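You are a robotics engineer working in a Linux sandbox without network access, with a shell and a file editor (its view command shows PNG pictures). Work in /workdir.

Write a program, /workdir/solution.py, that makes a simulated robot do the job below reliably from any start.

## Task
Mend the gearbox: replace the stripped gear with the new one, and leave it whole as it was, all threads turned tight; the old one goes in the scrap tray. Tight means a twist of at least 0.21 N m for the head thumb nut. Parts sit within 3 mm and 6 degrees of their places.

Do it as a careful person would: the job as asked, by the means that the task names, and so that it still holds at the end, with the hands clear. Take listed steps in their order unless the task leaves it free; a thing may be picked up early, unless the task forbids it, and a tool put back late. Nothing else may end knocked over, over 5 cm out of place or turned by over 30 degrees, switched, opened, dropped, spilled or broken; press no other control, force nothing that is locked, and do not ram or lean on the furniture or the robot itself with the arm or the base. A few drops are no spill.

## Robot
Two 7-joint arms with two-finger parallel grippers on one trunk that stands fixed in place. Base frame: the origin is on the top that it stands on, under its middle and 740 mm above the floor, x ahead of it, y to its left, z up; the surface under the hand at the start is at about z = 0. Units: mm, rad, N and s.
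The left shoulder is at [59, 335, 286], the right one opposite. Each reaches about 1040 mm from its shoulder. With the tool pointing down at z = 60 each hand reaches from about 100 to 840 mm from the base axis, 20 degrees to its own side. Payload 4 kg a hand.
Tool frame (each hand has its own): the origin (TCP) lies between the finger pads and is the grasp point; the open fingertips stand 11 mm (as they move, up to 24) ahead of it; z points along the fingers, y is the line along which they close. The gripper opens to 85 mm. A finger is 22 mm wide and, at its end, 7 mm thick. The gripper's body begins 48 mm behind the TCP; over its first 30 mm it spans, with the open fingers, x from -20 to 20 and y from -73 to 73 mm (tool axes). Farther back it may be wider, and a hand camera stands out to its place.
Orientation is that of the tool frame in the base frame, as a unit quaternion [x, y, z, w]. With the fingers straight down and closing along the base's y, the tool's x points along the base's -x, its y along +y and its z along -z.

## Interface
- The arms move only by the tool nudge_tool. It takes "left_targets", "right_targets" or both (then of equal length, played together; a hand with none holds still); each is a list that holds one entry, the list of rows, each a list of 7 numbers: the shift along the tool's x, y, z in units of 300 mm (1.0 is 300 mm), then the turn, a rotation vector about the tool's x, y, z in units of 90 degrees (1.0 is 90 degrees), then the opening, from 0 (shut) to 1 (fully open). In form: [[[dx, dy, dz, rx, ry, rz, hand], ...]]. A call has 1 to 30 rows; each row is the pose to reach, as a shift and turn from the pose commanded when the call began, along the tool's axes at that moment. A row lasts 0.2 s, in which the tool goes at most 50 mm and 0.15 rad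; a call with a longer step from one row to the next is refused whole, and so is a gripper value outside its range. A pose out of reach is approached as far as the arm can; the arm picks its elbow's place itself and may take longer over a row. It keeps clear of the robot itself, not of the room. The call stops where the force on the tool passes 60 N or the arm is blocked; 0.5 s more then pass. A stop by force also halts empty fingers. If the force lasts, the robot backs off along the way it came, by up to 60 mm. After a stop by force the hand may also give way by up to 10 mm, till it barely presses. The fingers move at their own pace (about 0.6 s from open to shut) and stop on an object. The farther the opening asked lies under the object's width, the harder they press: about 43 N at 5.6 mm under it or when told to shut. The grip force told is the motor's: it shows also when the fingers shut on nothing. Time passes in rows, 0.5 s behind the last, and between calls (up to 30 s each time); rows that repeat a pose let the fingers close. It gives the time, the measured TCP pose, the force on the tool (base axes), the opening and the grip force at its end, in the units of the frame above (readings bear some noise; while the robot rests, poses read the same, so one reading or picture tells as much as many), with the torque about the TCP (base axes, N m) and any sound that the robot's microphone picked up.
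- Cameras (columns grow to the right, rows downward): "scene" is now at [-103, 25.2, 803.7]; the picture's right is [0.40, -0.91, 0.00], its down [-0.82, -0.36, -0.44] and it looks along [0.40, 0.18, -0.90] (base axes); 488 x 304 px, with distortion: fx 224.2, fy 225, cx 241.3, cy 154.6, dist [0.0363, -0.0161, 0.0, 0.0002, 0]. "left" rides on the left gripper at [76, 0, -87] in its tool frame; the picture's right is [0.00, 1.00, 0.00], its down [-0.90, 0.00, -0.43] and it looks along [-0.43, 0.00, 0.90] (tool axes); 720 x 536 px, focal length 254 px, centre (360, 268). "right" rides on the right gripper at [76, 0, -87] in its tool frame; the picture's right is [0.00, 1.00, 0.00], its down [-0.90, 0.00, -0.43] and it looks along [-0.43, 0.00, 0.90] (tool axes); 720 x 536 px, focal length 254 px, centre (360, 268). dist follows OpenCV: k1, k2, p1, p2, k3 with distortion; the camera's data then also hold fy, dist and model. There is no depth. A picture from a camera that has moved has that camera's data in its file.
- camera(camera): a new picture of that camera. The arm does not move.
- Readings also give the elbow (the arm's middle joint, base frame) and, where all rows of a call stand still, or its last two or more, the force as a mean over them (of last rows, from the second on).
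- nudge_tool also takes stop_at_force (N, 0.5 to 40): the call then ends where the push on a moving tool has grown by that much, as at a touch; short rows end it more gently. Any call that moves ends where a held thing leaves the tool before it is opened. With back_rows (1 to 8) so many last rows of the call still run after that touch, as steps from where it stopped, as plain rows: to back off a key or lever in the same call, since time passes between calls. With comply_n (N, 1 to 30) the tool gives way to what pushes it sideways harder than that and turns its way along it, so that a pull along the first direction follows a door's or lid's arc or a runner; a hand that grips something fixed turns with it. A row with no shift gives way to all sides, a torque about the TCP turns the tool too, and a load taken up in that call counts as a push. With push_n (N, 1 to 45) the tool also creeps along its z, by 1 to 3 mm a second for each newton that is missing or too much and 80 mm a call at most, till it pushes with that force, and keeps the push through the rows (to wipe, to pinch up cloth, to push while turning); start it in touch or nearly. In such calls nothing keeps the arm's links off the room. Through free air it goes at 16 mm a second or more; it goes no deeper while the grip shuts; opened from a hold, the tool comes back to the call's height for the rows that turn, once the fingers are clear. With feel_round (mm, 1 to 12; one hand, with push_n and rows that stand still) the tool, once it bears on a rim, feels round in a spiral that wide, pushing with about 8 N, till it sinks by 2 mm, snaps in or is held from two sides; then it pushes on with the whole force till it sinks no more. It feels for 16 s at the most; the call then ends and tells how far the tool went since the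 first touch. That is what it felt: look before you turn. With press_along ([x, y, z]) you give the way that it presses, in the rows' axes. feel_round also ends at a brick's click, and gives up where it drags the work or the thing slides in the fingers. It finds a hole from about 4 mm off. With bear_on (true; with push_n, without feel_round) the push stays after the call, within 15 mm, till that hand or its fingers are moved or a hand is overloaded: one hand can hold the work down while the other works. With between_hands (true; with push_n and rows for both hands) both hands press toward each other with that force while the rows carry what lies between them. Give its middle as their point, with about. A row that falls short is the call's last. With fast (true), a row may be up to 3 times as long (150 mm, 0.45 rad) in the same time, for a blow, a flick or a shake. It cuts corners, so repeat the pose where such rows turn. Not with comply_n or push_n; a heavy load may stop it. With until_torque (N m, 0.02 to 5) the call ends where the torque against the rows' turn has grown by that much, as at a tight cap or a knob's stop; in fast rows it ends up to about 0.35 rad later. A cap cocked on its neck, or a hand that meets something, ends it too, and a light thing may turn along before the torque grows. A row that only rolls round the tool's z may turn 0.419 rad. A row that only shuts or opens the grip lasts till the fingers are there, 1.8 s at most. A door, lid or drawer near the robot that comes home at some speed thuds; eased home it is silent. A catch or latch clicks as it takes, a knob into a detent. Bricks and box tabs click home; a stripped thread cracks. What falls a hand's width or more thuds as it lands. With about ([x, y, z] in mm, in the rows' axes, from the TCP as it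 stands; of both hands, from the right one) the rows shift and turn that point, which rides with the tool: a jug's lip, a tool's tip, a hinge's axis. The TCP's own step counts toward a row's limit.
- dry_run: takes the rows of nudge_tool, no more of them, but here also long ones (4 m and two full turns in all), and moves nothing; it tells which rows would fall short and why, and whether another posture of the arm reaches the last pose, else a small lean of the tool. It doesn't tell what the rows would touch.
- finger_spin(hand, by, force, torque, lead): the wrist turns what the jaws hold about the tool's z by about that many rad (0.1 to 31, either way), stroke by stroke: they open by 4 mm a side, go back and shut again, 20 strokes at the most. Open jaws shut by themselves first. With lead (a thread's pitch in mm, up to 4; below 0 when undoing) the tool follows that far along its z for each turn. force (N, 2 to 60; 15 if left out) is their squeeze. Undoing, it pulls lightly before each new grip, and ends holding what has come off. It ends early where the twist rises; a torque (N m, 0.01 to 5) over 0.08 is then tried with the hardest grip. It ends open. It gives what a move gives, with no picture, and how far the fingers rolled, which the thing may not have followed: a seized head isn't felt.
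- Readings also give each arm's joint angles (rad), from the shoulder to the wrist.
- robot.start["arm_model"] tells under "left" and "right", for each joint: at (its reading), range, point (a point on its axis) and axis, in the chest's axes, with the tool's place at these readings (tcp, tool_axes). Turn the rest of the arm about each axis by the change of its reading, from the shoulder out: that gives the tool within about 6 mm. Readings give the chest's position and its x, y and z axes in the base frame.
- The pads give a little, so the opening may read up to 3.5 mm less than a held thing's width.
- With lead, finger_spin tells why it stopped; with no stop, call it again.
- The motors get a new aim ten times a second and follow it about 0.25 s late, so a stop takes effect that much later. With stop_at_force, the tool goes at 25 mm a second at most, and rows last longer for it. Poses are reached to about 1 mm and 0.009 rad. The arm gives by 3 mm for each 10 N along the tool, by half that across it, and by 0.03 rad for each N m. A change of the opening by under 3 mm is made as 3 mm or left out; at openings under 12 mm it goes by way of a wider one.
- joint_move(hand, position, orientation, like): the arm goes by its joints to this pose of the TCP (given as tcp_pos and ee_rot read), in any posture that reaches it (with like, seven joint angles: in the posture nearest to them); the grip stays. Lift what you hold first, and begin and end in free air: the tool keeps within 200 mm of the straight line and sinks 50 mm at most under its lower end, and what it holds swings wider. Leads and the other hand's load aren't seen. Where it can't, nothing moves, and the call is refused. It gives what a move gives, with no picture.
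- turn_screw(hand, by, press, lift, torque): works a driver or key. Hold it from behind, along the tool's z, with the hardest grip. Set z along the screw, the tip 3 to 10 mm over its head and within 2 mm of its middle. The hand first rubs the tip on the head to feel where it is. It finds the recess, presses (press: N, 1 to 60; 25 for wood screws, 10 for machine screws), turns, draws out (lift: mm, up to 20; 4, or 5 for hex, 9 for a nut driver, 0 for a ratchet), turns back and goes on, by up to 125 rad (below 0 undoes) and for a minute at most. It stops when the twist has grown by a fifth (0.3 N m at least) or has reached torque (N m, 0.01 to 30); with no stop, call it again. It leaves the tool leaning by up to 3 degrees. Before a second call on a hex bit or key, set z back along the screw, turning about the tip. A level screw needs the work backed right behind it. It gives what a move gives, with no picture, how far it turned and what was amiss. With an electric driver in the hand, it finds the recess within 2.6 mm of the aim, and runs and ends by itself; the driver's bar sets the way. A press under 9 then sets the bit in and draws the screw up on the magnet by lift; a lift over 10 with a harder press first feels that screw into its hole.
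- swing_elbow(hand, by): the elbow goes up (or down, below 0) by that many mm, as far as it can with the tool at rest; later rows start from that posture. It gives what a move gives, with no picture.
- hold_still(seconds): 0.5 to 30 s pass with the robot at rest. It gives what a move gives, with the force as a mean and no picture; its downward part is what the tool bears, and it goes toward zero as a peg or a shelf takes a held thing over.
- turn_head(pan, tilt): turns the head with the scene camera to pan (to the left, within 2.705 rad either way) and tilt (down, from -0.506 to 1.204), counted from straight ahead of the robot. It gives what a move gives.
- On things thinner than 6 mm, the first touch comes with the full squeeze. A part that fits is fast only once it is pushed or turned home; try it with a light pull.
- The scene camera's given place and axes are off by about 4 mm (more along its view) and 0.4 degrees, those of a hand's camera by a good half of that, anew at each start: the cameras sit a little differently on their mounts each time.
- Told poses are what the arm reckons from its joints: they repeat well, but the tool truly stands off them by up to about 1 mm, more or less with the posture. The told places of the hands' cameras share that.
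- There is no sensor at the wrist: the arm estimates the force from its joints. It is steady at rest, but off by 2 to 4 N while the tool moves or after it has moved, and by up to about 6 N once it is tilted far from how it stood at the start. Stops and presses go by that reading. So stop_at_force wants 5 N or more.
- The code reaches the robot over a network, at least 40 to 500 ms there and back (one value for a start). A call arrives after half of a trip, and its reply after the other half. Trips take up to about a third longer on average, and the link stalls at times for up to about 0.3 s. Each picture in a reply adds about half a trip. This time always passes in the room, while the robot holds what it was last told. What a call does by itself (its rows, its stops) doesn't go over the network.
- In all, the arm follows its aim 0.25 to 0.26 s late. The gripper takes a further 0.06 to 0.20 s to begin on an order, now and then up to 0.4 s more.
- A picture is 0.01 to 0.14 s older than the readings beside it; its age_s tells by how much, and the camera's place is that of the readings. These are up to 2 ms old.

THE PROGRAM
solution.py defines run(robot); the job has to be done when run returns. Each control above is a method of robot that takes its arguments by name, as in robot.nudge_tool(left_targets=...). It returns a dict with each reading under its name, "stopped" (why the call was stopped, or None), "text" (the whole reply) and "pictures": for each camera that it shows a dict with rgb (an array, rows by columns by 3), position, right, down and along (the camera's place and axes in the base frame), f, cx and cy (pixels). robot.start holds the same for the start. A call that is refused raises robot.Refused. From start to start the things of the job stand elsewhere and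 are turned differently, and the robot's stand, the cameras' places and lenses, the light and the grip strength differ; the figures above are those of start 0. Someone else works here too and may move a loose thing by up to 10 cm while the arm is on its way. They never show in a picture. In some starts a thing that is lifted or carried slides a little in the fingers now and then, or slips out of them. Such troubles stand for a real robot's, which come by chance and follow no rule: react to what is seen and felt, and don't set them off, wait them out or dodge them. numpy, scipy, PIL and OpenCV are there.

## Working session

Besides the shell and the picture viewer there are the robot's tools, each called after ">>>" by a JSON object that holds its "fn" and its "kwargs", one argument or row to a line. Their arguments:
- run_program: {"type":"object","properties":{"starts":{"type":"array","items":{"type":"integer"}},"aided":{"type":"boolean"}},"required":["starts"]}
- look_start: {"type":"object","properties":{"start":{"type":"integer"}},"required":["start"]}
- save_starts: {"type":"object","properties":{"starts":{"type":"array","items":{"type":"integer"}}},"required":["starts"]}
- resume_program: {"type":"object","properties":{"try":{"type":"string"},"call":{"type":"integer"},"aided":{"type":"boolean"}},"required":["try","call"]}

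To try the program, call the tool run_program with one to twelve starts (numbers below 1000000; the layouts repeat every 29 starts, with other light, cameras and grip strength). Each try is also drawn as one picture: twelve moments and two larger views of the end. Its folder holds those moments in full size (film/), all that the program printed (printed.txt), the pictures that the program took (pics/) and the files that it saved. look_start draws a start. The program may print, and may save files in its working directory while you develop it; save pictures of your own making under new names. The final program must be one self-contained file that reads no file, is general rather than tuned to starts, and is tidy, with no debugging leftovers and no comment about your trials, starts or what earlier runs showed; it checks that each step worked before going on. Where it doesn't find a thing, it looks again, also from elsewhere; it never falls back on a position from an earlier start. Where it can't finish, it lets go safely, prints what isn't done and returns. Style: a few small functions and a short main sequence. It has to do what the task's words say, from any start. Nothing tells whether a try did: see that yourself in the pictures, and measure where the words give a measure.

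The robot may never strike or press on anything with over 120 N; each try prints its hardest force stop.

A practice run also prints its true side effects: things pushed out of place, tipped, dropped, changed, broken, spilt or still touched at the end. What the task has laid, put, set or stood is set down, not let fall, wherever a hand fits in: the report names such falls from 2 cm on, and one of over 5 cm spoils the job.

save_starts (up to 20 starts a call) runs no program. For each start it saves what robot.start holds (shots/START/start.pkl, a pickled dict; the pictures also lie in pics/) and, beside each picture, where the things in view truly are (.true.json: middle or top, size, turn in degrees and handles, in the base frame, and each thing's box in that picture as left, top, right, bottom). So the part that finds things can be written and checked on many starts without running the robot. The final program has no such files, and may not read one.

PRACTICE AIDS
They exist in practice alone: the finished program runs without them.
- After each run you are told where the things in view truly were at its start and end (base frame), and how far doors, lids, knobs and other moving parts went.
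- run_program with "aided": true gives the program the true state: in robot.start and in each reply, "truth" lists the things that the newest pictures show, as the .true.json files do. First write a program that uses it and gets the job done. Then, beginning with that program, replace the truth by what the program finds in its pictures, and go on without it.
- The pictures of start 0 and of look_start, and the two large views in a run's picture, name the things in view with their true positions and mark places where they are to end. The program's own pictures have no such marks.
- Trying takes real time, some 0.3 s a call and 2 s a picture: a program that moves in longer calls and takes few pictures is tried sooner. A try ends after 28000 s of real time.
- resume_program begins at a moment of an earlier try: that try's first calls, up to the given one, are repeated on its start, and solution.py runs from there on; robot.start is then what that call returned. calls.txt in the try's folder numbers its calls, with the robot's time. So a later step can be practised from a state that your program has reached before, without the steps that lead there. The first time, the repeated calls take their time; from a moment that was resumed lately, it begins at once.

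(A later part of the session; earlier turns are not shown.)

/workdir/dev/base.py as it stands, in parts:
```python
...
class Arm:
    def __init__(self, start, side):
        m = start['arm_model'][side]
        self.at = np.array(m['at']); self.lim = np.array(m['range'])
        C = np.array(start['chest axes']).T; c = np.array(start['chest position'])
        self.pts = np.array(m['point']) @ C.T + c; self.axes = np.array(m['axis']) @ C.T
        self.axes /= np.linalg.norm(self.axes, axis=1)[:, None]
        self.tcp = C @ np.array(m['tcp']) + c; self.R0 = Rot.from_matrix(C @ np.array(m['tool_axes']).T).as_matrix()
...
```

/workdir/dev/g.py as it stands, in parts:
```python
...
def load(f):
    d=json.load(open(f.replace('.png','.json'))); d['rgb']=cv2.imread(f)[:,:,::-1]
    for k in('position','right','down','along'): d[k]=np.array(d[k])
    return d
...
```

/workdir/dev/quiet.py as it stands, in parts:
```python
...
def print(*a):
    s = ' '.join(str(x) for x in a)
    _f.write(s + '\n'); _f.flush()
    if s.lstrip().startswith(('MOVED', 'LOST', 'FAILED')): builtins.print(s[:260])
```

>>> {"fn": "run_program", "kwargs": {
  "starts": [31,32,33,34,35,36,37,38,39,40,54,55],
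  "aided": true
}}

```text
start 31: the program ran to its end; ended at 591 s after 273 calls; force stops 0; side effects: none; picture: runs/015_start31/film.png
truly, at the start (base frame, mm): new gear middle [193.0, 65.0, 12.0], turned 178.0 degrees; bearing block middle [315.0, -90.0, 62.0], turned -90.0 degrees; swash plate middle [310.0, -90.0, 91.0], turned -90.0 degrees; rotor head middle [315.0, -90.0, 115.0], turned -90.0 degrees; head thumb nut middle [315.0, -90.0, 136.0], turned -90.0 degrees; stripped gear middle [315.0, -90.0, 44.0], turned -90.0 degrees; scrap tray top [253.0, 325.0, 4.0], turned -127.0 degrees; leaflet middle [516.0, 22.0, 133.0], turned -77.0 degrees; blue tool box lid middle [623.0, -445.0, 270.0], turned to -0.0 degrees (shut 0.0, open 100.0); scrap tray middle [253.0, 325.0, 13.0], turned -127.0 degrees
truly, at the end (base frame, mm): new gear middle [314.0, -90.0, 44.0], turned -122.0 degrees; bearing block middle [316.0, -90.0, 62.0], turned -90.0 degrees; swash plate middle [310.0, -90.0, 91.0], turned -90.0 degrees; rotor head middle [315.0, -90.0, 115.0], turned -90.0 degrees; head thumb nut middle [315.0, -90.0, 136.0], turned -6.0 degrees; stripped gear middle [254.0, 325.0, 16.0], turned -130.0 degrees; scrap tray top [253.0, 325.0, 4.0], turned -127.0 degrees; leaflet middle [516.0, 22.0, 133.0], turned -77.0 degrees; blue tool box lid middle [623.0, -445.0, 270.0], turned to -0.0 degrees (shut 0.0, open 100.0); folded orange t-shirt middle [320.0, -473.0, 31.0], turned -89.0 degrees; folded orange t-shirt middle [328.0, -468.0, 10.0], turned -91.0 degrees; blue tool box middle [631.0, -448.0, 115.0], turned 65.0 degrees
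truly, parts that move: blue tool box lid turns from 0 (shut) to 100 (open) degrees: -0 at the start, -0 to -0 on the way, -0 at the end

start 32: the program ran to its end; ended at 584 s after 274 calls; force stops 0; side effects: none; picture: runs/015_start32/film.png
truly, at the start (base frame, mm): new gear middle [166.0, -13.0, 12.0], turned 51.0 degrees; bearing block middle [315.0, -90.0, 62.0], turned -90.0 degrees; swash plate middle [310.0, -90.0, 91.0], turned -90.0 degrees; rotor head middle [315.0, -90.0, 115.0], turned -90.0 degrees; head thumb nut middle [315.0, -90.0, 136.0], turned -90.0 degrees; stripped gear middle [315.0, -90.0, 44.0], turned -90.0 degrees; scrap tray top [219.0, 324.0, 4.0], turned -64.0 degrees; leaflet middle [512.0, -36.0, 133.0], turned -84.0 degrees; blue tool box lid middle [623.0, -445.0, 270.0], turned to -0.0 degrees (shut 0.0, open 100.0); scrap tray middle [219.0, 324.0, 13.0], turned -64.0 degrees
truly, at the end (base frame, mm): new gear middle [315.0, -90.0, 44.0], turned 101.0 degrees; bearing block middle [316.0, -90.0, 62.0], turned -90.0 degrees; swash plate middle [310.0, -90.0, 91.0], turned -90.0 degrees; rotor head middle [315.0, -90.0, 115.0], turned -90.0 degrees; head thumb nut middle [315.0, -90.0, 136.0], turned -10.0 degrees; stripped gear middle [220.0, 323.0, 16.0], turned -160.0 degrees; scrap tray top [219.0, 324.0, 4.0], turned -64.0 degrees; leaflet middle [512.0, -36.0, 133.0], turned -84.0 degrees; blue tool box lid middle [623.0, -445.0, 270.0], turned to -0.0 degrees (shut 0.0, open 100.0); folded orange t-shirt middle [320.0, -473.0, 31.0], turned -89.0 degrees; folded orange t-shirt middle [328.0, -468.0, 10.0], turned -91.0 degrees; blue tool box middle [631.0, -448.0, 115.0], turned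 65.0 degrees
truly, parts that move: blue tool box lid turns from 0 (shut) to 100 (open) degrees: -0 at the start, -0 to -0 on the way, -0 at the end

start 33: the program ran to its end; ended at 32 s after 28 calls; force stops 0; side effects: none; picture: runs/015_start33/film.png
truly, at the start (base frame, mm): new gear middle [167.0, 193.0, 12.0], turned 156.0 degrees; bearing block middle [315.0, -90.0, 62.0], turned -90.0 degrees; swash plate middle [310.0, -90.0, 91.0], turned -90.0 degrees; rotor head middle [315.0, -90.0, 115.0], turned -90.0 degrees; head thumb nut middle [315.0, -90.0, 136.0], turned -90.0 degrees; stripped gear middle [315.0, -90.0, 44.0], turned -90.0 degrees; scrap tray top [315.0, 352.0, 4.0], turned -87.0 degrees; tail rotor middle [620.0, 124.0, 541.0], turned to -0.0 degrees (shut 0.0, open 360.0); leaflet middle [527.0, 138.0, 133.0], turned -86.0 degrees; scrap tray middle [315.0, 352.0, 13.0], turned -87.0 degrees
truly, at the end (base frame, mm): new gear middle [167.0, 193.0, 12.0], turned 156.0 degrees; bearing block middle [315.0, -90.0, 62.0], turned -90.0 degrees; swash plate middle [310.0, -90.0, 91.0], turned -90.0 degrees; rotor head middle [315.0, -90.0, 115.0], turned -90.0 degrees; head thumb nut middle [315.0, -90.0, 136.0], turned -90.0 degrees; stripped gear middle [315.0, -90.0, 44.0], turned -90.0 degrees; scrap tray top [315.0, 352.0, 4.0], turned -87.0 degrees; leaflet middle [527.0, 138.0, 133.0], turned -86.0 degrees; blue tool box lid middle [623.0, -445.0, 270.0], turned to -0.0 degrees (shut 0.0, open 100.0); folded orange t-shirt middle [320.0, -473.0, 31.0], turned -89.0 degrees; scrap tray middle [315.0, 352.0, 13.0], turned -87.0 degrees; folded orange t-shirt middle [328.0, -468.0, 10.0], turned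 -91.0 degrees; blue tool box middle [631.0, -448.0, 115.0], turned 65.0 degrees
truly, parts that move: tail rotor turns from 0 (shut) to 360 (open) degrees: -0 at the start, -0 to -0 on the way, -0 at the end; blue tool box lid turns from 0 (shut) to 100 (open) degrees: -0 at the start, -0 to -0 on the way, -0 at the end
LOST l t 28.1 pos [324.5  34.2 259.7] err [0. 0. 0.] [0. 0. 0.] F [ 0.   0.4 -1.8] T [-0.03  0.2  -0.15] w 0.0 30.1 q [ 1.56  1.13  2.08  1.76 -1.06  2.05 -3.06] ['left hand out of reach, approached as far as the arm can: row 1 (row 1: joint 6, 7 at its end (1
FAILED lost nut

start 34: the program ran to its end; ended at 672 s after 283 calls; force stops 0; side effects: none; picture: runs/015_start34/film.png
truly, at the start (base frame, mm): new gear middle [158.0, 120.0, 12.0], turned -50.0 degrees; bearing block middle [265.0, -90.0, 62.0], turned -90.0 degrees; swash plate middle [260.0, -90.0, 91.0], turned -90.0 degrees; rotor head middle [265.0, -90.0, 115.0], turned -90.0 degrees; head thumb nut middle [265.0, -90.0, 136.0], turned -90.0 degrees; stripped gear middle [265.0, -90.0, 44.0], turned -90.0 degrees; scrap tray top [241.0, 279.0, 4.0], turned -95.0 degrees; tail rotor middle [570.0, 124.0, 541.0], turned to -0.0 degrees (shut 0.0, open 360.0); leaflet middle [492.0, -9.0, 133.0], turned -91.0 degrees; blue tool box lid middle [573.0, -445.0, 270.0], turned to -0.0 degrees (shut 0.0, open 100.0); scrap tray middle [241.0, 279.0, 13.0], turned -95.0 degrees
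truly, at the end (base frame, mm): new gear middle [265.0, -90.0, 44.0], turned 30.0 degrees; bearing block middle [265.0, -90.0, 62.0], turned -90.0 degrees; swash plate middle [260.0, -90.0, 91.0], turned -90.0 degrees; rotor head middle [265.0, -91.0, 115.0], turned -96.0 degrees; head thumb nut middle [265.0, -90.0, 136.0], turned -7.0 degrees; stripped gear middle [241.0, 279.0, 16.0], turned -140.0 degrees; scrap tray top [241.0, 279.0, 4.0], turned -95.0 degrees; leaflet middle [492.0, -9.0, 133.0], turned -91.0 degrees; blue tool box lid middle [573.0, -445.0, 270.0], turned to -0.0 degrees (shut 0.0, open 100.0); folded orange t-shirt middle [270.0, -473.0, 31.0], turned -89.0 degrees; blue tool box middle [581.0, -448.0, 115.0], turned 65.0 degrees; folded orange t-shirt middle [278.0, -468.0, 10.0], turned -91.0 degrees; scrap tray middle [241.0, 279.0, 13.0], turned -95.0 degrees
truly, parts that move: tail rotor turns from 0 (shut) to 360 (open) degrees: -0 at the start, -0 to -0 on the way, -0 at the end; blue tool box lid turns from 0 (shut) to 100 (open) degrees: -0 at the start, -0 to -0 on the way, -0 at the end
   MOVED block (array([ 210., -271.,    6.]), -90.0, 0) [ 235. -253.    6.] -93.0 0 t 348.1

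start 35: the program ran to its end; ended at 579 s after 278 calls; force stops 0; side effects: none; picture: runs/015_start35/film.png
truly, at the start (base frame, mm): new gear middle [172.0, 34.0, 12.0], turned -131.0 degrees; bearing block middle [315.0, -140.0, 62.0], turned -90.0 degrees; swash plate middle [310.0, -140.0, 91.0], turned -90.0 degrees; rotor head middle [315.0, -140.0, 115.0], turned -90.0 degrees; head thumb nut middle [315.0, -140.0, 136.0], turned -90.0 degrees; stripped gear middle [315.0, -140.0, 44.0], turned -90.0 degrees; scrap tray top [288.0, 285.0, 4.0], turned -73.0 degrees; leaflet middle [556.0, -65.0, 133.0], turned -81.0 degrees; blue tool box lid middle [623.0, -495.0, 270.0], turned to -0.0 degrees (shut 0.0, open 100.0); scrap tray middle [288.0, 285.0, 13.0], turned -73.0 degrees; blue tool box middle [631.0, -498.0, 115.0], turned 65.0 degrees
truly, at the end (base frame, mm): new gear middle [315.0, -140.0, 44.0], turned -69.0 degrees; bearing block middle [315.0, -141.0, 62.0], turned -90.0 degrees; swash plate middle [310.0, -141.0, 91.0], turned -90.0 degrees; rotor head middle [315.0, -140.0, 115.0], turned -90.0 degrees; head thumb nut middle [315.0, -140.0, 136.0], turned -5.0 degrees; stripped gear middle [288.0, 284.0, 16.0], turned -120.0 degrees; scrap tray top [288.0, 285.0, 4.0], turned -73.0 degrees; leaflet middle [556.0, -65.0, 133.0], turned -81.0 degrees; blue tool box lid middle [623.0, -495.0, 270.0], turned to -0.0 degrees (shut 0.0, open 100.0); folded orange t-shirt middle [320.0, -523.0, 31.0], turned -89.0 degrees; folded orange t-shirt middle [328.0, -518.0, 10.0], turned -91.0 degrees; blue tool box middle [631.0, -498.0, 115.0], turned 65.0 degrees
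truly, parts that move: blue tool box lid turns from 0 (shut) to 100 (open) degrees: -0 at the start, -0 to -0 on the way, -0 at the end

start 36: the program ran to its end; ended at 592 s after 272 calls; force stops 0; side effects: none; picture: runs/015_start36/film.png
truly, at the start (base frame, mm): new gear middle [195.0, 69.0, 12.0], turned -61.0 degrees; bearing block middle [265.0, -140.0, 62.0], turned -90.0 degrees; swash plate middle [260.0, -140.0, 91.0], turned -90.0 degrees; rotor head middle [265.0, -140.0, 115.0], turned -90.0 degrees; head thumb nut middle [265.0, -140.0, 136.0], turned -90.0 degrees; stripped gear middle [265.0, -140.0, 44.0], turned -90.0 degrees; scrap tray top [248.0, 261.0, 4.0], turned -95.0 degrees; tail rotor middle [570.0, 75.0, 541.0], turned to -0.0 degrees (shut 0.0, open 360.0); leaflet middle [535.0, -75.0, 133.0], turned -86.0 degrees; blue tool box lid middle [573.0, -495.0, 270.0], turned to -0.0 degrees (shut 0.0, open 100.0); blue tool box middle [581.0, -498.0, 115.0], turned 65.0 degrees; scrap tray middle [248.0, 261.0, 13.0], turned -95.0 degrees
truly, at the end (base frame, mm): new gear middle [266.0, -140.0, 44.0], turned -1.0 degrees; bearing block middle [266.0, -140.0, 62.0], turned -90.0 degrees; swash plate middle [260.0, -140.0, 91.0], turned -90.0 degrees; rotor head middle [265.0, -140.0, 115.0], turned -90.0 degrees; head thumb nut middle [265.0, -140.0, 136.0], turned -7.0 degrees; stripped gear middle [248.0, 261.0, 16.0], turned -140.0 degrees; scrap tray top [248.0, 261.0, 4.0], turned -95.0 degrees; blue tool box lid middle [573.0, -495.0, 270.0], turned to -0.0 degrees (shut 0.0, open 100.0); leaflet middle [535.0, -75.0, 133.0], turned -86.0 degrees; folded orange t-shirt middle [270.0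, -523.0, 31.0], turned -89.0 degrees; blue tool box middle [581.0, -498.0, 115.0], turned 65.0 degrees; folded orange t-shirt middle [279.0, -518.0, 10.0], turned -91.0 degrees
truly, parts that move: tail rotor turns from 0 (shut) to 360 (open) degrees: -0 at the start, -0 to -0 on the way, -0 at the end; blue tool box lid turns from 0 (shut) to 100 (open) degrees: -0 at the start, -0 to -0 on the way, -0 at the end

start 37: the program ran to its end; ended at 241 s after 153 calls; force stops 0; side effects: none; picture: runs/015_start37/film.png
truly, at the start (base frame, mm): new gear middle [234.0, 67.0, 12.0], turned 27.0 degrees; bearing block middle [265.0, -140.0, 62.0], turned -90.0 degrees; swash plate middle [260.0, -140.0, 91.0], turned -90.0 degrees; rotor head middle [265.0, -140.0, 115.0], turned -90.0 degrees; head thumb nut middle [265.0, -140.0, 136.0], turned -90.0 degrees; stripped gear middle [265.0, -140.0, 44.0], turned -90.0 degrees; scrap tray top [257.0, 293.0, 4.0], turned -110.0 degrees; leaflet middle [544.0, -92.0, 133.0], turned -96.0 degrees; scrap tray middle [257.0, 293.0, 13.0], turned -110.0 degrees; blue tool box lid middle [573.0, -495.0, 270.0], turned to -0.0 degrees (shut 0.0, open 100.0)
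truly, at the end (base frame, mm): new gear middle [234.0, 67.0, 12.0], turned 27.0 degrees; bearing block middle [210.0, -321.0, 6.0], turned -90.0 degrees; shaft collar middle [144.0, -211.0, 7.0], turned -90.0 degrees; swash plate middle [140.0, -290.0, 9.0], turned -90.0 degrees; rotor head middle [276.0, -320.0, 15.0], turned -90.0 degrees; head thumb nut middle [340.0, -270.0, 7.0], turned 23.0 degrees; stripped gear middle [265.0, -140.0, 44.0], turned -90.0 degrees; scrap tray top [257.0, 293.0, 4.0], turned -110.0 degrees; leaflet middle [544.0, -92.0, 133.0], turned -96.0 degrees; blue tool box lid middle [573.0, -495.0, 270.0], turned to -0.0 degrees (shut 0.0, open 100.0); folded orange t-shirt middle [278.0, -518.0, 10.0], turned -91.0 degrees; folded orange t-shirt middle [270.0, -523.0, 31.0], turned -89.0 degrees; blue tool box middle [581.0, -498.0, 115.0], turned 65.0 degrees; scrap tray middle [257.0, 293.0, 13.0], turned -110.0 degrees
truly, parts that move: blue tool box lid turns from 0 (shut) to 100 (open) degrees: -0 at the start, -0 to -0 on the way, -0 at the end
LOST l t 238.3 pos [ 265.2 -132.2  126.8] err [0. 0. 0.] [0. 0. 0.] F [0.2 2.9 0.9] T [0.14 0.21 0.13] w 9.9 40.5 q [ 0.98  0.49  0.    2.07 -1.13  0.31  1.64] ['stopped in row 9 (left hand): the held thing left the tool; the commanded pose is now the measured
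FAILED lost old

start 38: the program ran to its end; ended at 573 s after 274 calls; force stops 0; side effects: none; picture: runs/015_start38/film.png
truly, at the start (base frame, mm): new gear middle [237.0, 63.0, 12.0], turned 94.0 degrees; bearing block middle [265.0, -140.0, 62.0], turned -90.0 degrees; swash plate middle [260.0, -140.0, 91.0], turned -90.0 degrees; rotor head middle [265.0, -140.0, 115.0], turned -90.0 degrees; head thumb nut middle [265.0, -140.0, 136.0], turned -90.0 degrees; stripped gear middle [265.0, -140.0, 44.0], turned -90.0 degrees; scrap tray top [288.0, 229.0, 4.0], turned 29.0 degrees; blue tool box lid middle [573.0, -495.0, 270.0], turned to -0.0 degrees (shut 0.0, open 100.0); tail rotor middle [570.0, 75.0, 541.0], turned to -0.0 degrees (shut 0.0, open 360.0); blue tool box middle [581.0, -498.0, 115.0], turned 65.0 degrees; leaflet middle [517.0, 24.0, 133.0], turned -87.0 degrees; scrap tray middle [288.0, 229.0, 13.0], turned 29.0 degrees; folded orange t-shirt middle [270.0, -523.0, 31.0], turned -89.0 degrees; folded orange t-shirt middle [279.0, -518.0, 10.0], turned -91.0 degrees
truly, at the end (base frame, mm): new gear middle [265.0, -140.0, 44.0], turned 134.0 degrees; bearing block middle [265.0, -140.0, 62.0], turned -90.0 degrees; swash plate middle [260.0, -140.0, 91.0], turned -84.0 degrees; rotor head middle [265.0, -140.0, 115.0], turned -90.0 degrees; head thumb nut middle [265.0, -140.0, 136.0], turned -7.0 degrees; stripped gear middle [289.0, 229.0, 16.0], turned -120.0 degrees; scrap tray top [288.0, 229.0, 4.0], turned 29.0 degrees; blue tool box lid middle [573.0, -495.0, 270.0], turned to -0.0 degrees (shut 0.0, open 100.0); leaflet middle [517.0, 24.0, 133.0], turned -87.0 degrees; folded orange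 t-shirt middle [270.0, -523.0, 31.0], turned -89.0 degrees; blue tool box middle [581.0, -498.0, 115.0], turned 65.0 degrees; folded orange t-shirt middle [279.0, -518.0, 10.0], turned -91.0 degrees; scrap tray middle [288.0, 229.0, 13.0], turned 29.0 degrees
truly, parts that move: blue tool box lid turns from 0 (shut) to 100 (open) degrees: -0 at the start, -0 to -0 on the way, -0 at the end; tail rotor turns from 0 (shut) to 360 (open) degrees: -0 at the start, -0 to -0 on the way, -0 at the end

start 39: the program ran to its end; ended at 170 s after 79 calls; force stops 0; side effects: none; picture: runs/015_start39/film.png
truly, at the start (base frame, mm): new gear middle [245.0, 86.0, 12.0], turned 96.0 degrees; bearing block middle [315.0, -90.0, 62.0], turned -90.0 degrees; swash plate middle [310.0, -90.0, 91.0], turned -90.0 degrees; rotor head middle [315.0, -90.0, 115.0], turned -90.0 degrees; head thumb nut middle [315.0, -90.0, 136.0], turned -90.0 degrees; stripped gear middle [315.0, -90.0, 44.0], turned -90.0 degrees; scrap tray top [299.0, 307.0, 4.0], turned 41.0 degrees; tail rotor middle [620.0, 124.0, 541.0], turned to -0.0 degrees (shut 0.0, open 360.0); leaflet middle [530.0, -13.0, 133.0], turned -84.0 degrees; scrap tray middle [299.0, 307.0, 13.0], turned 41.0 degrees; blue tool box lid middle [623.0, -445.0, 270.0], turned to -0.0 degrees (shut 0.0, open 100.0)
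truly, at the end (base frame, mm): new gear middle [245.0, 86.0, 12.0], turned 96.0 degrees; bearing block middle [315.0, -90.0, 62.0], turned -90.0 degrees; swash plate middle [310.0, -90.0, 91.0], turned -90.0 degrees; rotor head middle [287.0, -249.0, 15.0], turned -80.0 degrees; head thumb nut middle [390.0, -219.0, 7.0], turned 22.0 degrees; stripped gear middle [315.0, -90.0, 44.0], turned -90.0 degrees; scrap tray top [299.0, 307.0, 4.0], turned 41.0 degrees; folded orange t-shirt middle [320.0, -473.0, 31.0], turned -89.0 degrees; folded orange t-shirt middle [328.0, -468.0, 10.0], turned -91.0 degrees; leaflet middle [530.0, -13.0, 133.0], turned -84.0 degrees; blue tool box lid middle [623.0, -445.0, 270.0], turned to -0.0 degrees (shut 0.0, open 100.0); blue tool box middle [631.0, -448.0, 115.0], turned 65.0 degrees; open day tray middle [105.0, -560.0, 13.0], turned -90.0 degrees
truly, parts that move: tail rotor turns from 0 (shut) to 360 (open) degrees: -0 at the start, -0 to -0 on the way, -0 at the end; blue tool box lid turns from 0 (shut) to 100 (open) degrees: -0 at the start, -0 to -0 on the way, -0 at the end
LOST l t 166.2 pos [ 324.3 -262.3  182. ] err [0. 0. 0.] [0. 0. 0.] F [-2.8  1.2  0.7] T [-0.08 -0.4   0.07] w 0.0 22.3 q [ 1.26  0.65  0.38  1.53 -0.84  0.7   1.15] ['heard: thud', 'stopped in row 5 (left hand): the held thing left the tool; the commanded pos
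FAILED lost rotor

start 40: the program ran to its end; ended at 582 s after 273 calls; force stops 0; side effects: none; picture: runs/015_start40/film.png
truly, at the start (base frame, mm): new gear middle [216.0, 14.0, 12.0], turned 74.0 degrees; bearing block middle [315.0, -140.0, 62.0], turned -90.0 degrees; swash plate middle [310.0, -140.0, 91.0], turned -90.0 degrees; rotor head middle [315.0, -140.0, 115.0], turned -90.0 degrees; head thumb nut middle [315.0, -140.0, 136.0], turned -90.0 degrees; stripped gear middle [315.0, -140.0, 44.0], turned -90.0 degrees; scrap tray top [326.0, 263.0, 4.0], turned -81.0 degrees; blue tool box lid middle [623.0, -495.0, 270.0], turned to -0.0 degrees (shut 0.0, open 100.0); tail rotor middle [620.0, 75.0, 541.0], turned to -0.0 degrees (shut 0.0, open 360.0); leaflet middle [568.0, -105.0, 133.0], turned -94.0 degrees; blue tool box middle [631.0, -498.0, 115.0], turned 65.0 degrees; folded orange t-shirt middle [320.0, -523.0, 31.0], turned -89.0 degrees; folded orange t-shirt middle [329.0, -518.0, 10.0], turned -91.0 degrees; scrap tray middle [326.0, 263.0, 13.0], turned -81.0 degrees
truly, at the end (base frame, mm): new gear middle [315.0, -140.0, 44.0], turned 113.0 degrees; bearing block middle [315.0, -140.0, 62.0], turned -90.0 degrees; swash plate middle [310.0, -140.0, 91.0], turned -90.0 degrees; rotor head middle [315.0, -140.0, 115.0], turned -90.0 degrees; head thumb nut middle [315.0, -140.0, 136.0], turned -4.0 degrees; stripped gear middle [325.0, 263.0, 16.0], turned -110.0 degrees; scrap tray top [326.0, 263.0, 4.0], turned -81.0 degrees; leaflet middle [568.0, -105.0, 133.0], turned -94.0 degrees; blue tool box lid middle [623.0, -495.0, 270.0], turned to -0.0 degrees (shut 0.0, open 100.0); folded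 orange t-shirt middle [320.0, -523.0, 31.0], turned -89.0 degrees; folded orange t-shirt middle [329.0, -518.0, 10.0], turned -91.0 degrees; blue tool box middle [631.0, -498.0, 115.0], turned 65.0 degrees
truly, parts that move: blue tool box lid turns from 0 (shut) to 100 (open) degrees: -0 at the start, -0 to -0 on the way, -0 at the end; tail rotor turns from 0 (shut) to 360 (open) degrees: -0 at the start, -0 to -0 on the way, -0 at the end

start 54: the program ran to its end; ended at 657 s after 274 calls; force stops 0; side effects: none; picture: runs/015_start54/film.png
truly, at the start (base frame, mm): new gear middle [213.0, 75.0, 12.0], turned 130.0 degrees; bearing block middle [265.0, -90.0, 62.0], turned -90.0 degrees; swash plate middle [260.0, -90.0, 91.0], turned -90.0 degrees; rotor head middle [265.0, -90.0, 115.0], turned -90.0 degrees; head thumb nut middle [265.0, -90.0, 136.0], turned -90.0 degrees; stripped gear middle [265.0, -90.0, 44.0], turned -90.0 degrees; scrap tray top [288.0, 347.0, 4.0], turned -92.0 degrees; tail rotor middle [570.0, 124.0, 541.0], turned to -0.0 degrees (shut 0.0, open 360.0); leaflet middle [502.0, -23.0, 133.0], turned -81.0 degrees; scrap tray middle [288.0, 347.0, 13.0], turned -92.0 degrees; blue tool box lid middle [573.0, -445.0, 270.0], turned to -0.0 degrees (shut 0.0, open 100.0)
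truly, at the end (base frame, mm): new gear middle [265.0, -90.0, 44.0], turned -180.0 degrees; bearing block middle [266.0, -90.0, 62.0], turned -90.0 degrees; swash plate middle [260.0, -90.0, 91.0], turned -97.0 degrees; rotor head middle [265.0, -91.0, 115.0], turned -94.0 degrees; head thumb nut middle [265.0, -90.0, 136.0], turned -6.0 degrees; stripped gear middle [288.0, 347.0, 16.0], turned -100.0 degrees; scrap tray top [288.0, 347.0, 4.0], turned -92.0 degrees; leaflet middle [502.0, -23.0, 133.0], turned -81.0 degrees; blue tool box lid middle [573.0, -445.0, 270.0], turned to -0.0 degrees (shut 0.0, open 100.0); folded orange t-shirt middle [270.0, -473.0, 31.0], turned -89.0 degrees; blue tool box middle [581.0, -448.0, 115.0], turned 65.0 degrees; folded orange t-shirt middle [278.0, -468.0, 10.0], turned -91.0 degrees
truly, parts that move: tail rotor turns from 0 (shut) to 360 (open) degrees: -0 at the start, -0 to -0 on the way, -0 at the end; blue tool box lid turns from 0 (shut) to 100 (open) degrees: -0 at the start, -0 to -0 on the way, -0 at the end

start 55: the program ran to its end; ended at 573 s after 284 calls; force stops 0; side effects: none; picture: runs/015_start55/film.png
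truly, at the start (base frame, mm): new gear middle [212.0, 100.0, 12.0], turned -27.0 degrees; bearing block middle [265.0, -140.0, 62.0], turned -90.0 degrees; swash plate middle [260.0, -140.0, 91.0], turned -90.0 degrees; rotor head middle [265.0, -140.0, 115.0], turned -90.0 degrees; head thumb nut middle [265.0, -140.0, 136.0], turned -90.0 degrees; stripped gear middle [265.0, -140.0, 44.0], turned -90.0 degrees; scrap tray top [251.0, 309.0, 4.0], turned -86.0 degrees; leaflet middle [498.0, -43.0, 133.0], turned -90.0 degrees; scrap tray middle [251.0, 309.0, 13.0], turned -86.0 degrees; blue tool box lid middle [573.0, -495.0, 270.0], turned to -0.0 degrees (shut 0.0, open 100.0)
truly, at the end (base frame, mm): new gear middle [265.0, -140.0, 44.0], turned 33.0 degrees; bearing block middle [265.0, -141.0, 62.0], turned -90.0 degrees; swash plate middle [260.0, -140.0, 91.0], turned -92.0 degrees; rotor head middle [265.0, -140.0, 115.0], turned -90.0 degrees; head thumb nut middle [265.0, -140.0, 136.0], turned -9.0 degrees; stripped gear middle [252.0, 310.0, 16.0], turned -135.0 degrees; scrap tray top [251.0, 309.0, 4.0], turned -86.0 degrees; leaflet middle [498.0, -43.0, 133.0], turned -90.0 degrees; blue tool box lid middle [573.0, -495.0, 270.0], turned to -0.0 degrees (shut 0.0, open 100.0); folded orange t-shirt middle [270.0, -523.0, 31.0], turned -89.0 degrees; blue tool box middle [581.0, -498.0, 115.0], turned 65.0 degrees; folded orange t-shirt middle [278.0, -518.0, 10.0], turned -91.0 degrees
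truly, parts that move: blue tool box lid turns from 0 (shut) to 100 (open) degrees: -0 at the start, -0 to -0 on the way, -0 at the end
   MOVED swash (array([ 146., -291.,    9.]), -90.0, 0) [ 111.98097349 -255.43577871    9.        ] -95.0 1 t 326.9
   MOVED swash (array([ 111.98097349, -255.43577871,    9.        ]), -95.0, 1) [ 100.99695414 -233.17449748    9.        ] -92.0 0 t 332.1
```

```bash
cd /workdir; cut -c1-420 runs/015_start33/verbose.txt | sed 's/ T \[[^]]*\]//; s/  */ /g' | head -30; cat runs/015_start33/calls.txt | cut -c1-200 | head -30; echo; tail -8 runs/015_start37/verbose.txt | cut -c1-500; echo; tail -8 runs/015_start39/verbose.txt | cut -c1-500
```

```text
T0 1798277015.881012
 r t 4.8 pos [ 329.9 -480.4 430.5] err [-0.1 -0.4 0.5] [ 0.2 0.1 -0.1] F [-1. 0.3 1. ] w 85.2 0.0 q [ 1.04 -0.21 1.29 1.5 0.2 1.7 3.06] []
M [315. -90.]
cal l t 11.6 pos [333.5 230.8 334.2] err [0. 0. 0.] [0. 0. 0.] F [2.3 0.1 0.5] w 85.2 0.0 q [ 1.12 0.75 2.01 1.78 -0.69 2.05 -3.07] ['left hand out of reach, approached as far as the arm can: row 1 (row 1: joint 6, 7 at its end (1 is at the shoulder); short by 15.0 mm and 0.122 rad)']
cal l t 12.8 pos [332.7 229.8 332.3] err [0. 0. 0.] [0. 0. 0.] F [ 0.5 -0.3 -0.6] w 85.2 0.1 q [ 1.13 0.76 2.01 1.79 -0.7 2.04 -3.07] ['left hand out of reach, approached as far as the arm can: row 1 (row 1: joint 6, 7 at its end (1 is at the shoulder); short by 37.0 mm and 0.122 rad)']
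cal l t 15.1 pos [322.4 26. 244. ] err [0. 0. 0.] [0. 0. 0.] F [ 0.1 1.5 -0.6] w 85.2 0.0 q [ 1.56 1.17 2.06 1.76 -1.1 2.05 -3.06] ['left hand out of reach, approached as far as the arm can: row 6 (row 6: joint 6, 7 at its end (1 is at the shoulder); short by 11.0 mm and 0.017 rad)']
wall 22.91924214363098
undo l t 23.0 pos [322.1 26.2 239.5] err [ 0.6 1.2 -1.1] [ -13.1 -12.8 -141.6] F [0.5 0. 0.4] w 0.0 31.0 q [ 1.56 1.18 2.07 1.78 -1.1 2.05 -3.06] ['left hand out of reach, approached as far as the arm can: row 7 (row 7: joint 6, 7 at its end (1 is at the shoulder); short by 2.0 mm and 0.192 rad)']
pull l t 24.7 pos [323. 28.3 246.4] err [ 1.5 3.3 -1.2] [ -13.5 -12.7 -141.8] F [ 1.7 0.4 -2.1] w 0.0 30.6 q [ 1.56 1.17 2.07 1.77 -1.09 2.06 -3.06] []
wall 27.19140362739563
 lifted nut t 26.0 at [315. -90. 136.] -90.0 tilt 0 in hand [ 46.9 -114.1 124.3] w 0.0
back l t 27.2 pos [324.2 33.9 259.9] err [0. 0. 0.] [0. 0. 0.] F [-1.1 0.1 -1.6] w 0.0 30.4 q [ 1.56 1.13 2.08 1.76 -1.07 2.05 -3.06] ['left hand out of reach, approached as far as the arm can: row 1 (row 1: joint 6, 7 at its end (1 is at the shoulder); short by 1.0 mm and 0.122 rad)']
carried l t 28.1 pos [324.5 34.2 259.7] err [0. 0. 0.] [0. 0. 0.] F [ 0. 0.4 -1.8] w 0.0 30.1 q [ 1.56 1.13 2.08 1.76 -1.06 2.05 -3.06] ['left hand out of reach, approached as far as the arm can: row 1 (row 1: joint 6, 7 at its end (1 is at the shoulder); short by 26.0 mm and 0.122 rad)']
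 carried nut t 28.1 at [315. -90. 136.] -90.0 tilt 0 in hand [ 47.6 -115.1 123.7] w 0.0
LOST l t 28.1 pos [324.5 34.2 259.7] err [0. 0. 0.] [0. 0. 0.] F [ 0. 0.4 -1.8] w 0.0 30.1 q [ 1.56 1.13 2.08 1.76 -1.06 2.05 -3.06] ['left hand out of reach, approached as far as the arm can: row 1 (row 1: joint 6, 7 at its end (1 is at the shoulder); short by 26.0 mm and 0.122 rad)']
 lost nut t 28.1 at [315. -90. 136.] -90.0 tilt 0 in hand [ 47.6 -115.1 123.7] w 0.0
(array([315., -90., 136.]), -90.0, 0)
FAILED lost nut
wall 36.03816223144531
1 1.2 s turn_head
2 4.8 s nudge_tool
3 5.0 s camera
4 7.9 s nudge_tool
5 8.2 s camera
6 9.3 s nudge_tool
7 9.5 s camera
8 10.4 s nudge_tool
9 10.6 s camera
10 11.6 s nudge_tool
11 11.8 s camera
12 12.8 s nudge_tool
13 13.0 s camera
14 15.1 s nudge_tool
15 15.3 s camera
16 16.8 s nudge_tool
17 17.7 s nudge_tool
18 20.1 s nudge_tool
19 23.0 s nudge_tool
20 24.7 s nudge_tool
21 26.0 s nudge_tool
22 26.2 s camera
23 27.2 s nudge_tool
24 28.1 s nudge_tool
25 28.3 s camera
26 31.1 s hold_still
27 31.3 s camera
28 31.6 s camera

   shut old t 234.9 at [ 265. -140.   44.] -90.0 tilt 0 in hand [ 7.7  0.3 24.3] w 27.9
up l t 238.3 pos [ 265.2 -132.2  126.8] err [0. 0. 0.] [0. 0. 0.] F [0.2 2.9 0.9] T [0.14 0.21 0.13] w 9.9 40.5 q [ 0.98  0.49  0.    2.07 -1.13  0.31  1.64] ['stopped in row 9 (left hand): the held thing left the tool; the commanded pose is now the measured one']
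   lifted old t 238.3 at [ 265. -140.   44.] -90.0 tilt 0 in hand [ 7.8  0.2 82.8] w 9.9
LOST l t 238.3 pos [ 265.2 -132.2  126.8] err [0. 0. 0.] [0. 0. 0.] F [0.2 2.9 0.9] T [0.14 0.21 0.13] w 9.9 40.5 q [ 0.98  0.49  0.    2.07 -1.13  0.31  1.64] ['stopped in row 9 (left hand): the held thing left the tool; the commanded pose is now the measured one']
   lost old t 238.3 at [ 265. -140.   44.] -90.0 tilt 0 in hand [ 7.8  0.2 82.8] w 9.9
(array([ 265., -140.,   44.]), -90.0, 0)
FAILED lost old
wall 294.95716094970703

   lifted rotor t 164.2 at [315. -90. 165.] -90.0 tilt 0 in hand [ 8.  -0.4 17.6] w 30.1
carried l t 166.2 pos [ 324.3 -262.3  182. ] err [0. 0. 0.] [0. 0. 0.] F [-2.8  1.2  0.7] T [-0.08 -0.4   0.07] w 0.0 22.3 q [ 1.26  0.65  0.38  1.53 -0.84  0.7   1.15] ['heard: thud', 'stopped in row 5 (left hand): the held thing left the tool; the commanded pose is now the measured one']
   carried rotor t 166.2 at [ 286. -249.   17.] -82.0 tilt 94 in hand [-13.2  38.3 165. ] w 0.0
LOST l t 166.2 pos [ 324.3 -262.3  182. ] err [0. 0. 0.] [0. 0. 0.] F [-2.8  1.2  0.7] T [-0.08 -0.4   0.07] w 0.0 22.3 q [ 1.26  0.65  0.38  1.53 -0.84  0.7   1.15] ['heard: thud', 'stopped in row 5 (left hand): the held thing left the tool; the commanded pose is now the measured one']
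   lost rotor t 166.2 at [ 287. -249.   15.] -80.0 tilt 90 in hand [-13.2  37.3 167. ] w 0.0
(array([ 287., -249.,   15.]), -80.0, 90)
FAILED lost rotor
wall 207.00128936767578
```

```bash
cd /workdir && python - <<'EOF'
import pickle,numpy as np
for s in range(29):
    d=pickle.load(open(f'shots/{s}/start.pkl','rb'))
    print(s, d['left_joint angles'], d['right_joint angles'])
print(d['arm_model']['left']['range'])
EOF
```

```text
0 [-0.171, 0.248, -0.696, 1.559, 0.161, 1.393, 2.602] [-0.227, 0.265, -0.82, 1.388, 0.192, 1.571, 2.564]
1 [-0.106, 0.227, -0.593, 1.576, 0.129, 1.379, 2.641] [-0.656, 0.33, -1.323, 1.482, 0.319, 1.574, 2.489]
2 [0.478, -0.009, -0.026, 1.613, 0.0, 1.538, 2.637] [0.18, 0.106, -0.461, 1.436, 0.045, 1.613, 2.508]
3 [0.002, 0.264, -0.559, 1.424, 0.138, 1.494, 2.587] [0.585, 0.159, -0.075, 1.349, 0.012, 1.635, 2.484]
4 [0.044, 0.134, -0.304, 1.611, 0.04, 1.403, 2.791] [0.6, 0.274, -0.18, 1.436, 0.049, 1.435, 2.363]
5 [-0.674, 0.541, -1.312, 1.504, 0.525, 1.496, 2.499] [-0.169, 0.29, -0.792, 1.398, 0.204, 1.538, 2.532]
6 [0.281, 0.143, -0.403, 1.426, 0.058, 1.583, 2.463] [-0.302, 0.307, -0.946, 1.456, 0.248, 1.504, 2.503]
7 [-0.215, 0.387, -0.962, 1.464, 0.318, 1.454, 2.393] [-0.332, 0.335, -1.009, 1.487, 0.283, 1.473, 2.463]
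8 [0.038, 0.328, -0.609, 1.408, 0.187, 1.464, 2.499] [0.511, -0.005, 0.003, 1.581, 0.0, 1.566, 2.632]
9 [0.066, 0.37, -0.634, 1.4, 0.216, 1.442, 2.445] [0.487, -0.01, -0.014, 1.506, 0.0, 1.646, 2.642]
10 [-0.712, 0.426, -1.182, 1.524, 0.396, 1.456, 2.658] [-0.04, 0.309, -0.674, 1.412, 0.19, 1.487, 2.517]
11 [0.199, 0.113, -0.447, 1.511, 0.049, 1.527, 2.496] [-0.757, 0.302, -1.358, 1.553, 0.295, 1.522, 2.538]
12 [0.204, 0.093, -0.417, 1.445, 0.038, 1.614, 2.525] [0.492, -0.047, 0.021, 1.545, 0.002, 1.642, 2.669]
13 [-0.143, 0.244, -0.665, 1.545, 0.152, 1.405, 2.609] [-0.384, 0.304, -1.03, 1.45, 0.26, 1.531, 2.506]
14 [-0.03, 0.244, -0.569, 1.405, 0.131, 1.529, 2.609] [-0.002, 0.34, -0.653, 1.48, 0.208, 1.391, 2.482]
15 [0.045, 0.265, -0.501, 1.47, 0.127, 1.44, 2.594] [0.298, 0.045, -0.255, 1.531, 0.009, 1.569, 2.587]
16 [0.534, 0.19, -0.173, 1.314, 0.033, 1.641, 2.44] [-0.555, 0.297, -1.187, 1.457, 0.274, 1.567, 2.525]
17 [-0.681, 0.463, -1.258, 1.405, 0.438, 1.583, 2.604] [0.112, 0.347, -0.555, 1.381, 0.182, 1.464, 2.482]
18 [0.609, 0.136, -0.021, 1.365, 0.003, 1.641, 2.512] [0.129, 0.068, -0.464, 1.431, 0.031, 1.651, 2.553]
19 [0.398, 0.016, -0.127, 1.618, 0.0, 1.506, 2.618] [-0.508, 0.291, -1.141, 1.424, 0.265, 1.59, 2.531]
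20 [0.244, 0.061, -0.337, 1.51, 0.019, 1.576, 2.56] [0.525, -0.016, 0.026, 1.534, 0.0, 1.623, 2.642]
21 [0.379, 0.173, -0.33, 1.405, 0.056, 1.574, 2.436] [2.114, -0.567, 1.22, 1.663, 0.532, 1.677, 2.25]
22 [-0.021, 0.232, -0.511, 1.559, 0.115, 1.381, 2.641] [0.307, 0.035, -0.237, 1.438, 0.009, 1.669, 2.599]
23 [0.244, 0.063, -0.339, 1.468, 0.021, 1.613, 2.56] [-0.597, 0.351, -1.29, 1.506, 0.337, 1.536, 2.454]
24 [0.485, -0.012, -0.017, 1.623, 0.0, 1.529, 2.639] [0.466, 0.215, -0.276, 1.457, 0.058, 1.478, 2.4]
25 [0.499, 0.007, -0.017, 1.471, 0.0, 1.663, 2.625] [0.534, 0.098, -0.07, 1.386, 0.007, 1.656, 2.541]
26 [0.374, 0.141, -0.298, 1.377, 0.042, 1.63, 2.475] [-0.065, 0.33, -0.719, 1.459, 0.216, 1.433, 2.485]
27 [-0.398, 0.41, -0.881, 1.421, 0.316, 1.457, 2.663] [0.25, 0.063, -0.328, 1.412, 0.021, 1.67, 2.566]
28 [0.499, -0.038, 0.019, 1.649, 0.0, 1.531, 2.662] [0.644, 0.192, -0.038, 1.321, 0.007, 1.628, 2.459]
[[-3.05433, 3.05433], [-2.19911, 2.19911], [-3.05433, 3.05433], [0.03491, 2.53073], [-3.05433, 3.05433], [-2.04204, 2.04204], [-3.05433, 3.05433]]
```

```bash
cd /workdir && python - <<'EOF'
import pickle,numpy as np
L=pickle.load(open('runs/015_start33/log.pkl','rb'))
for l in L[:7]: print(l[0], l[4], l[5])
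EOF
grep -h "^cal\|^undo" runs/015_start31/verbose.txt runs/015_start34/verbose.txt | sed 's/.* q //' | cut -c1-100
```

```text
survey None None
survey [334.  233.9 338.4] [-0.39382498  0.90259888 -0.08796091 -0.14993337]
survey [334.  233.4 337.1] [-0.39406148  0.90214074 -0.08801373 -0.15202372]
cal [333.5 230.9 335.4] [-0.39591607  0.90180884 -0.08998093 -0.14796863]
cal [333.5 230.8 334.2] [-0.40116311  0.89936567 -0.09103701 -0.1480602 ]
cal [332.7 229.8 332.3] [-0.3999992   0.8999982  -0.08999982 -0.1479997 ]
cal [322.4  26.  244. ] [-0.14797352  0.98682337 -0.03699338 -0.05399034]
[ 1.43  0.58  0.64  1.54 -0.37  1.14 -1.49] []
[ 1.12  0.53  0.16  1.52 -0.09  1.1   0.27] []
[ 0.82  0.56 -0.33  1.51  0.2   1.1   1.95] []
[ 1.7   0.88  1.27  1.61 -0.87  1.31 -1.23] []
[ 1.73  0.94  1.37  1.61 -0.94  1.38 -1.18] []
[ 1.72  0.92  1.34  1.61 -0.91  1.36 -1.2 ] []
[ 1.72  0.91  1.33  1.61 -0.9   1.36 -1.21] []
[ 1.71  0.89  1.29  1.61 -0.87  1.33 -1.23] []
[ 1.73  0.93  1.37  1.61 -0.93  1.38 -1.18] []
[ 1.72  0.89  1.31  1.61 -0.88  1.34 -1.22] []
[ 1.7   0.87  1.27  1.6  -0.86  1.32 -1.24] []
[ 1.7   0.87  1.26  1.6  -0.85  1.32 -1.24] []
[ 1.51  0.52  0.6   1.62 -0.32  1.1  -1.61] []
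[ 1.18  0.48  0.09  1.61 -0.04  1.06  0.14] []
[ 0.87  0.51 -0.37  1.6   0.2   1.07  1.85] []
[ 1.85  0.87  1.32  1.7  -0.88  1.3  -1.28] []
[ 1.85  0.88  1.35  1.7  -0.9   1.32 -1.25] []
[ 1.84  0.86  1.32  1.7  -0.87  1.3  -1.28] []
[ 1.85  0.86  1.32  1.7  -0.86  1.29 -1.28] []
[ 1.84  0.84  1.28  1.69 -0.84  1.28 -1.31] []
[ 1.85  0.87  1.34  1.7  -0.88  1.31 -1.28] []
[ 1.84  0.84  1.3   1.69 -0.85  1.29 -1.3 ] []
[ 1.84  0.84  1.29  1.69 -0.84  1.28 -1.3 ] []
[ 1.84  0.83  1.29  1.69 -0.83  1.28 -1.31] []
```

View /workdir/runs/015_start39/film.png

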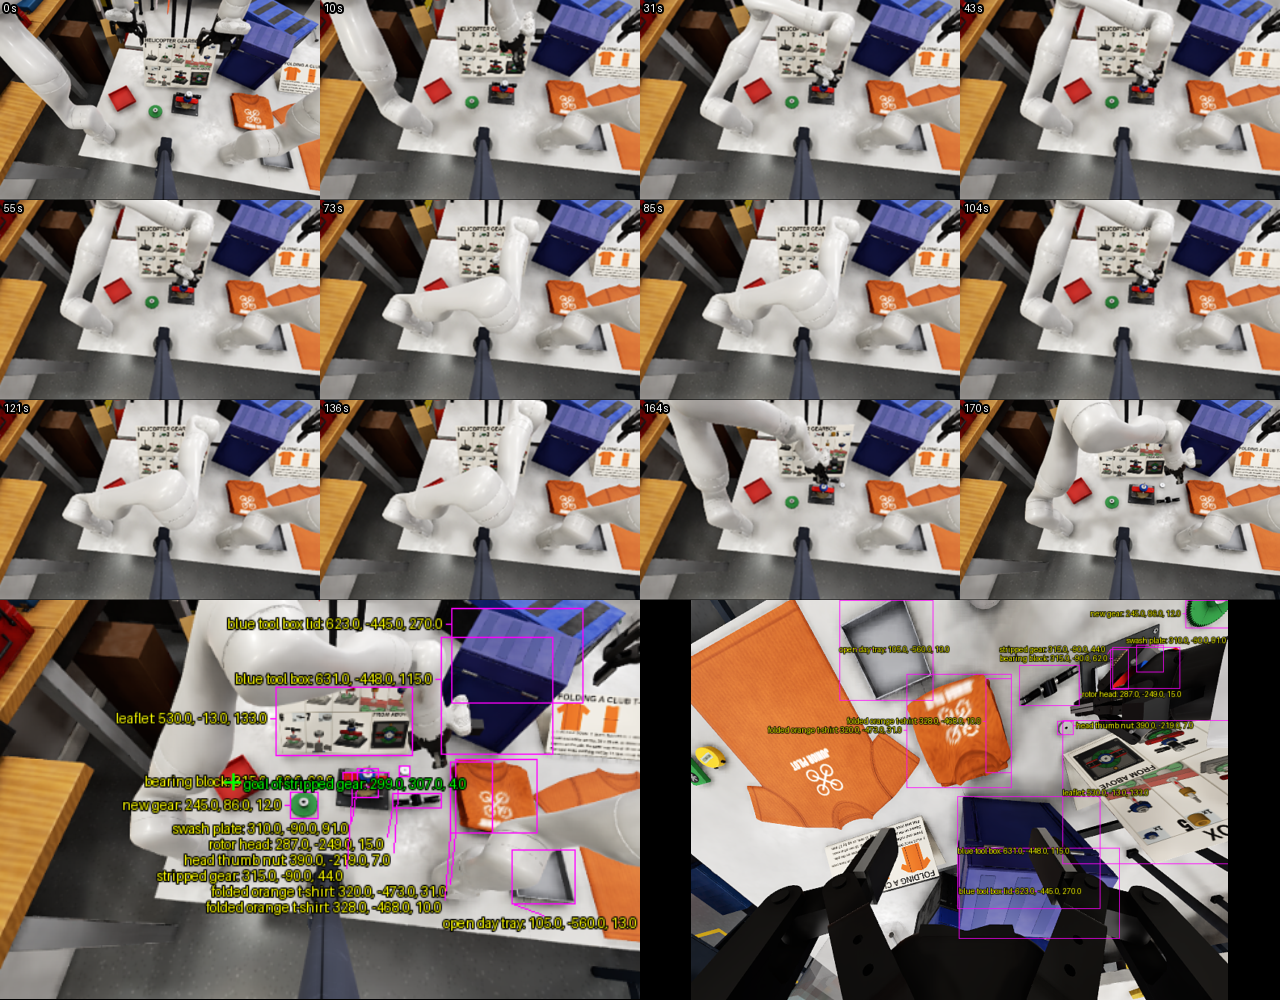

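>>> {"fn": "save_starts", "kwargs": {
  "starts": [33]
}}

```text
shots/33: start.pkl, pics/000_scene.true.json, pics/000_right.true.json, pics/000_left.true.json
```

```bash
cd /workdir && cat > dev/data.py <<'EOF'
import pickle,cv2,numpy as np
NAMES = dict(nut='head thumb nut', rotor='rotor head', swash='swash plate', collar='shaft collar', block='bearing block', old='stripped gear', new='new gear', tray='scrap tray')
def load(run):
    out=[]
    for l in pickle.load(open(f'/workdir/runs/{run}/log.pkl','rb')):
        d=dict(l[2]); d['rgb']=cv2.imdecode(d['rgb'],1)
        for k in('position','right','down','along'): d[k]=np.array(d[k],float)
        d['tag'],d['name'],d['pos'],d['quat'],d['width']=l[0],l[1],l[4],l[5],l[6]
        d['truth']={k:t for t in (l[3] or []) for k,n in NAMES.items() if t['name']==n and 'centre' in t}
        out.append(d)
    return out
def sheet(imgs,cols,path,labels=None):
    h=max(i.shape[0] for i in imgs); w=max(i.shape[1] for i in imgs); rows=-(-len(imgs)//cols)
    S=np.zeros((rows*h,cols*w,3),np.uint8)
    for k,i in enumerate(imgs):
        i=np.ascontiguousarray(i)
        if labels: cv2.putText(i,str(labels[k]),(3,13),0,0.45,(255,0,255),1)
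        S[k//cols*h:k//cols*h+i.shape[0],k%cols*w:k%cols*w+i.shape[1]]=i
    cv2.imwrite(path,S[:,:,::-1])
EOF
python - <<'EOF'
import sys; sys.path.insert(0,'dev')
from data import *
D=load('015_start31')
print([(i,d['tag'],d['name']) for i,d in enumerate(D)])
sheet([cv2.resize(D[i]['rgb'],(540,402),interpolation=cv2.INTER_AREA) for i in (1,2,3,4,5,6)],3,'m.png',[D[i]['tag'] for i in (1,2,3,4,5,6)])
EOF
```

```text
[(0, 'survey', None), (1, 'survey', None), (2, 'survey', None), (3, 'cal', None), (4, 'cal', None), (5, 'cal', None), (6, 'cal', None), (7, 'lifted', 'nut'), (8, 'carried', 'nut'), (9, 'put', 'nut'), (10, 'left', 'nut'), (11, 'over', 'rotor'), (12, 'near', 'rotor'), (13, 'shut', 'rotor'), (14, 'lifted', 'rotor'), (15, 'carried', 'rotor'), (16, 'put', 'rotor'), (17, 'left', 'rotor'), (18, 'over', 'swash'), (19, 'near', 'swash'), (20, 'shut', 'swash'), (21, 'lifted', 'swash'), (22, 'carried', 'swash'), (23, 'put', 'swash'), (24, 'left', 'swash'), (25, 'over', 'collar'), (26, 'near', 'collar'), (27, 'shut', 'collar'), (28, 'lifted', 'collar'), (29, 'carried', 'collar'), (30, 'put', 'collar'), (31, 'left', 'collar'), (32, 'over', 'block'), (33, 'near', 'block'), (34, 'shut', 'block'), (35, 'lifted', 'block'), (36, 'carried', 'block'), (37, 'put', 'block'), (38, 'left', 'block'), (39, 'over', 'old'), (40, 'near', 'old'), (41, 'shut', 'old'), (42, 'lifted', 'old'), (43, 'over tray', 'tray'), (44, 'carried', 'old'), (45, 'put', 'old'), (46, 'left', 'old'), (47, 'over', 'new'), (48, 'near', 'new'), (49, 'shut', 'new'), (50, 'lifted', 'new'), (51, 'above', 'new'), (52, 'down', 'new'), (53, 'mounted', 'new'), (54, 'over', 'block'), (55, 'near', 'block'), (56, 'shut', 'block'), (57, 'lifted', 'block'), (58, 'above', 'block'), (59, 'down', 'block'), (60, 'mounted', 'block'),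 (61, 'over', 'collar'), (62, 'near', 'collar'), (63, 'shut', 'collar'), (64, 'lifted', 'collar'), (65, 'above', 'collar'), (66, 'down', 'collar'), (67, 'mounted', 'collar'), (68, 'over', 'swash'), (69, 'near', 'swash'), (70, 'shut', 'swash'), (71, 'lifted', 'swash'), (72, 'above', 'swash'), (73, 'down', 'swash'), (74, 'mounted', 'swash'), (75, 'over', 'rotor'), (76, 'near', 'rotor'), (77, 'shut', 'rotor'), (78, 'lifted', 'rotor'), (79, 'above', 'rotor'), (80, 'down', 'rotor'), (81, 'mounted', 'rotor'), (82, 'over', 'nut'), (83, 'near', 'nut'), (84, 'shut', 'nut'), (85, 'lifted', 'nut'), (86, 'above', 'nut'), (87, 'down', 'nut'), (88, 'spun', 'nut'), (89, 'spun', 'nut'), (90, 'spun', 'nut'), (91, 'end', 'nut')]
```

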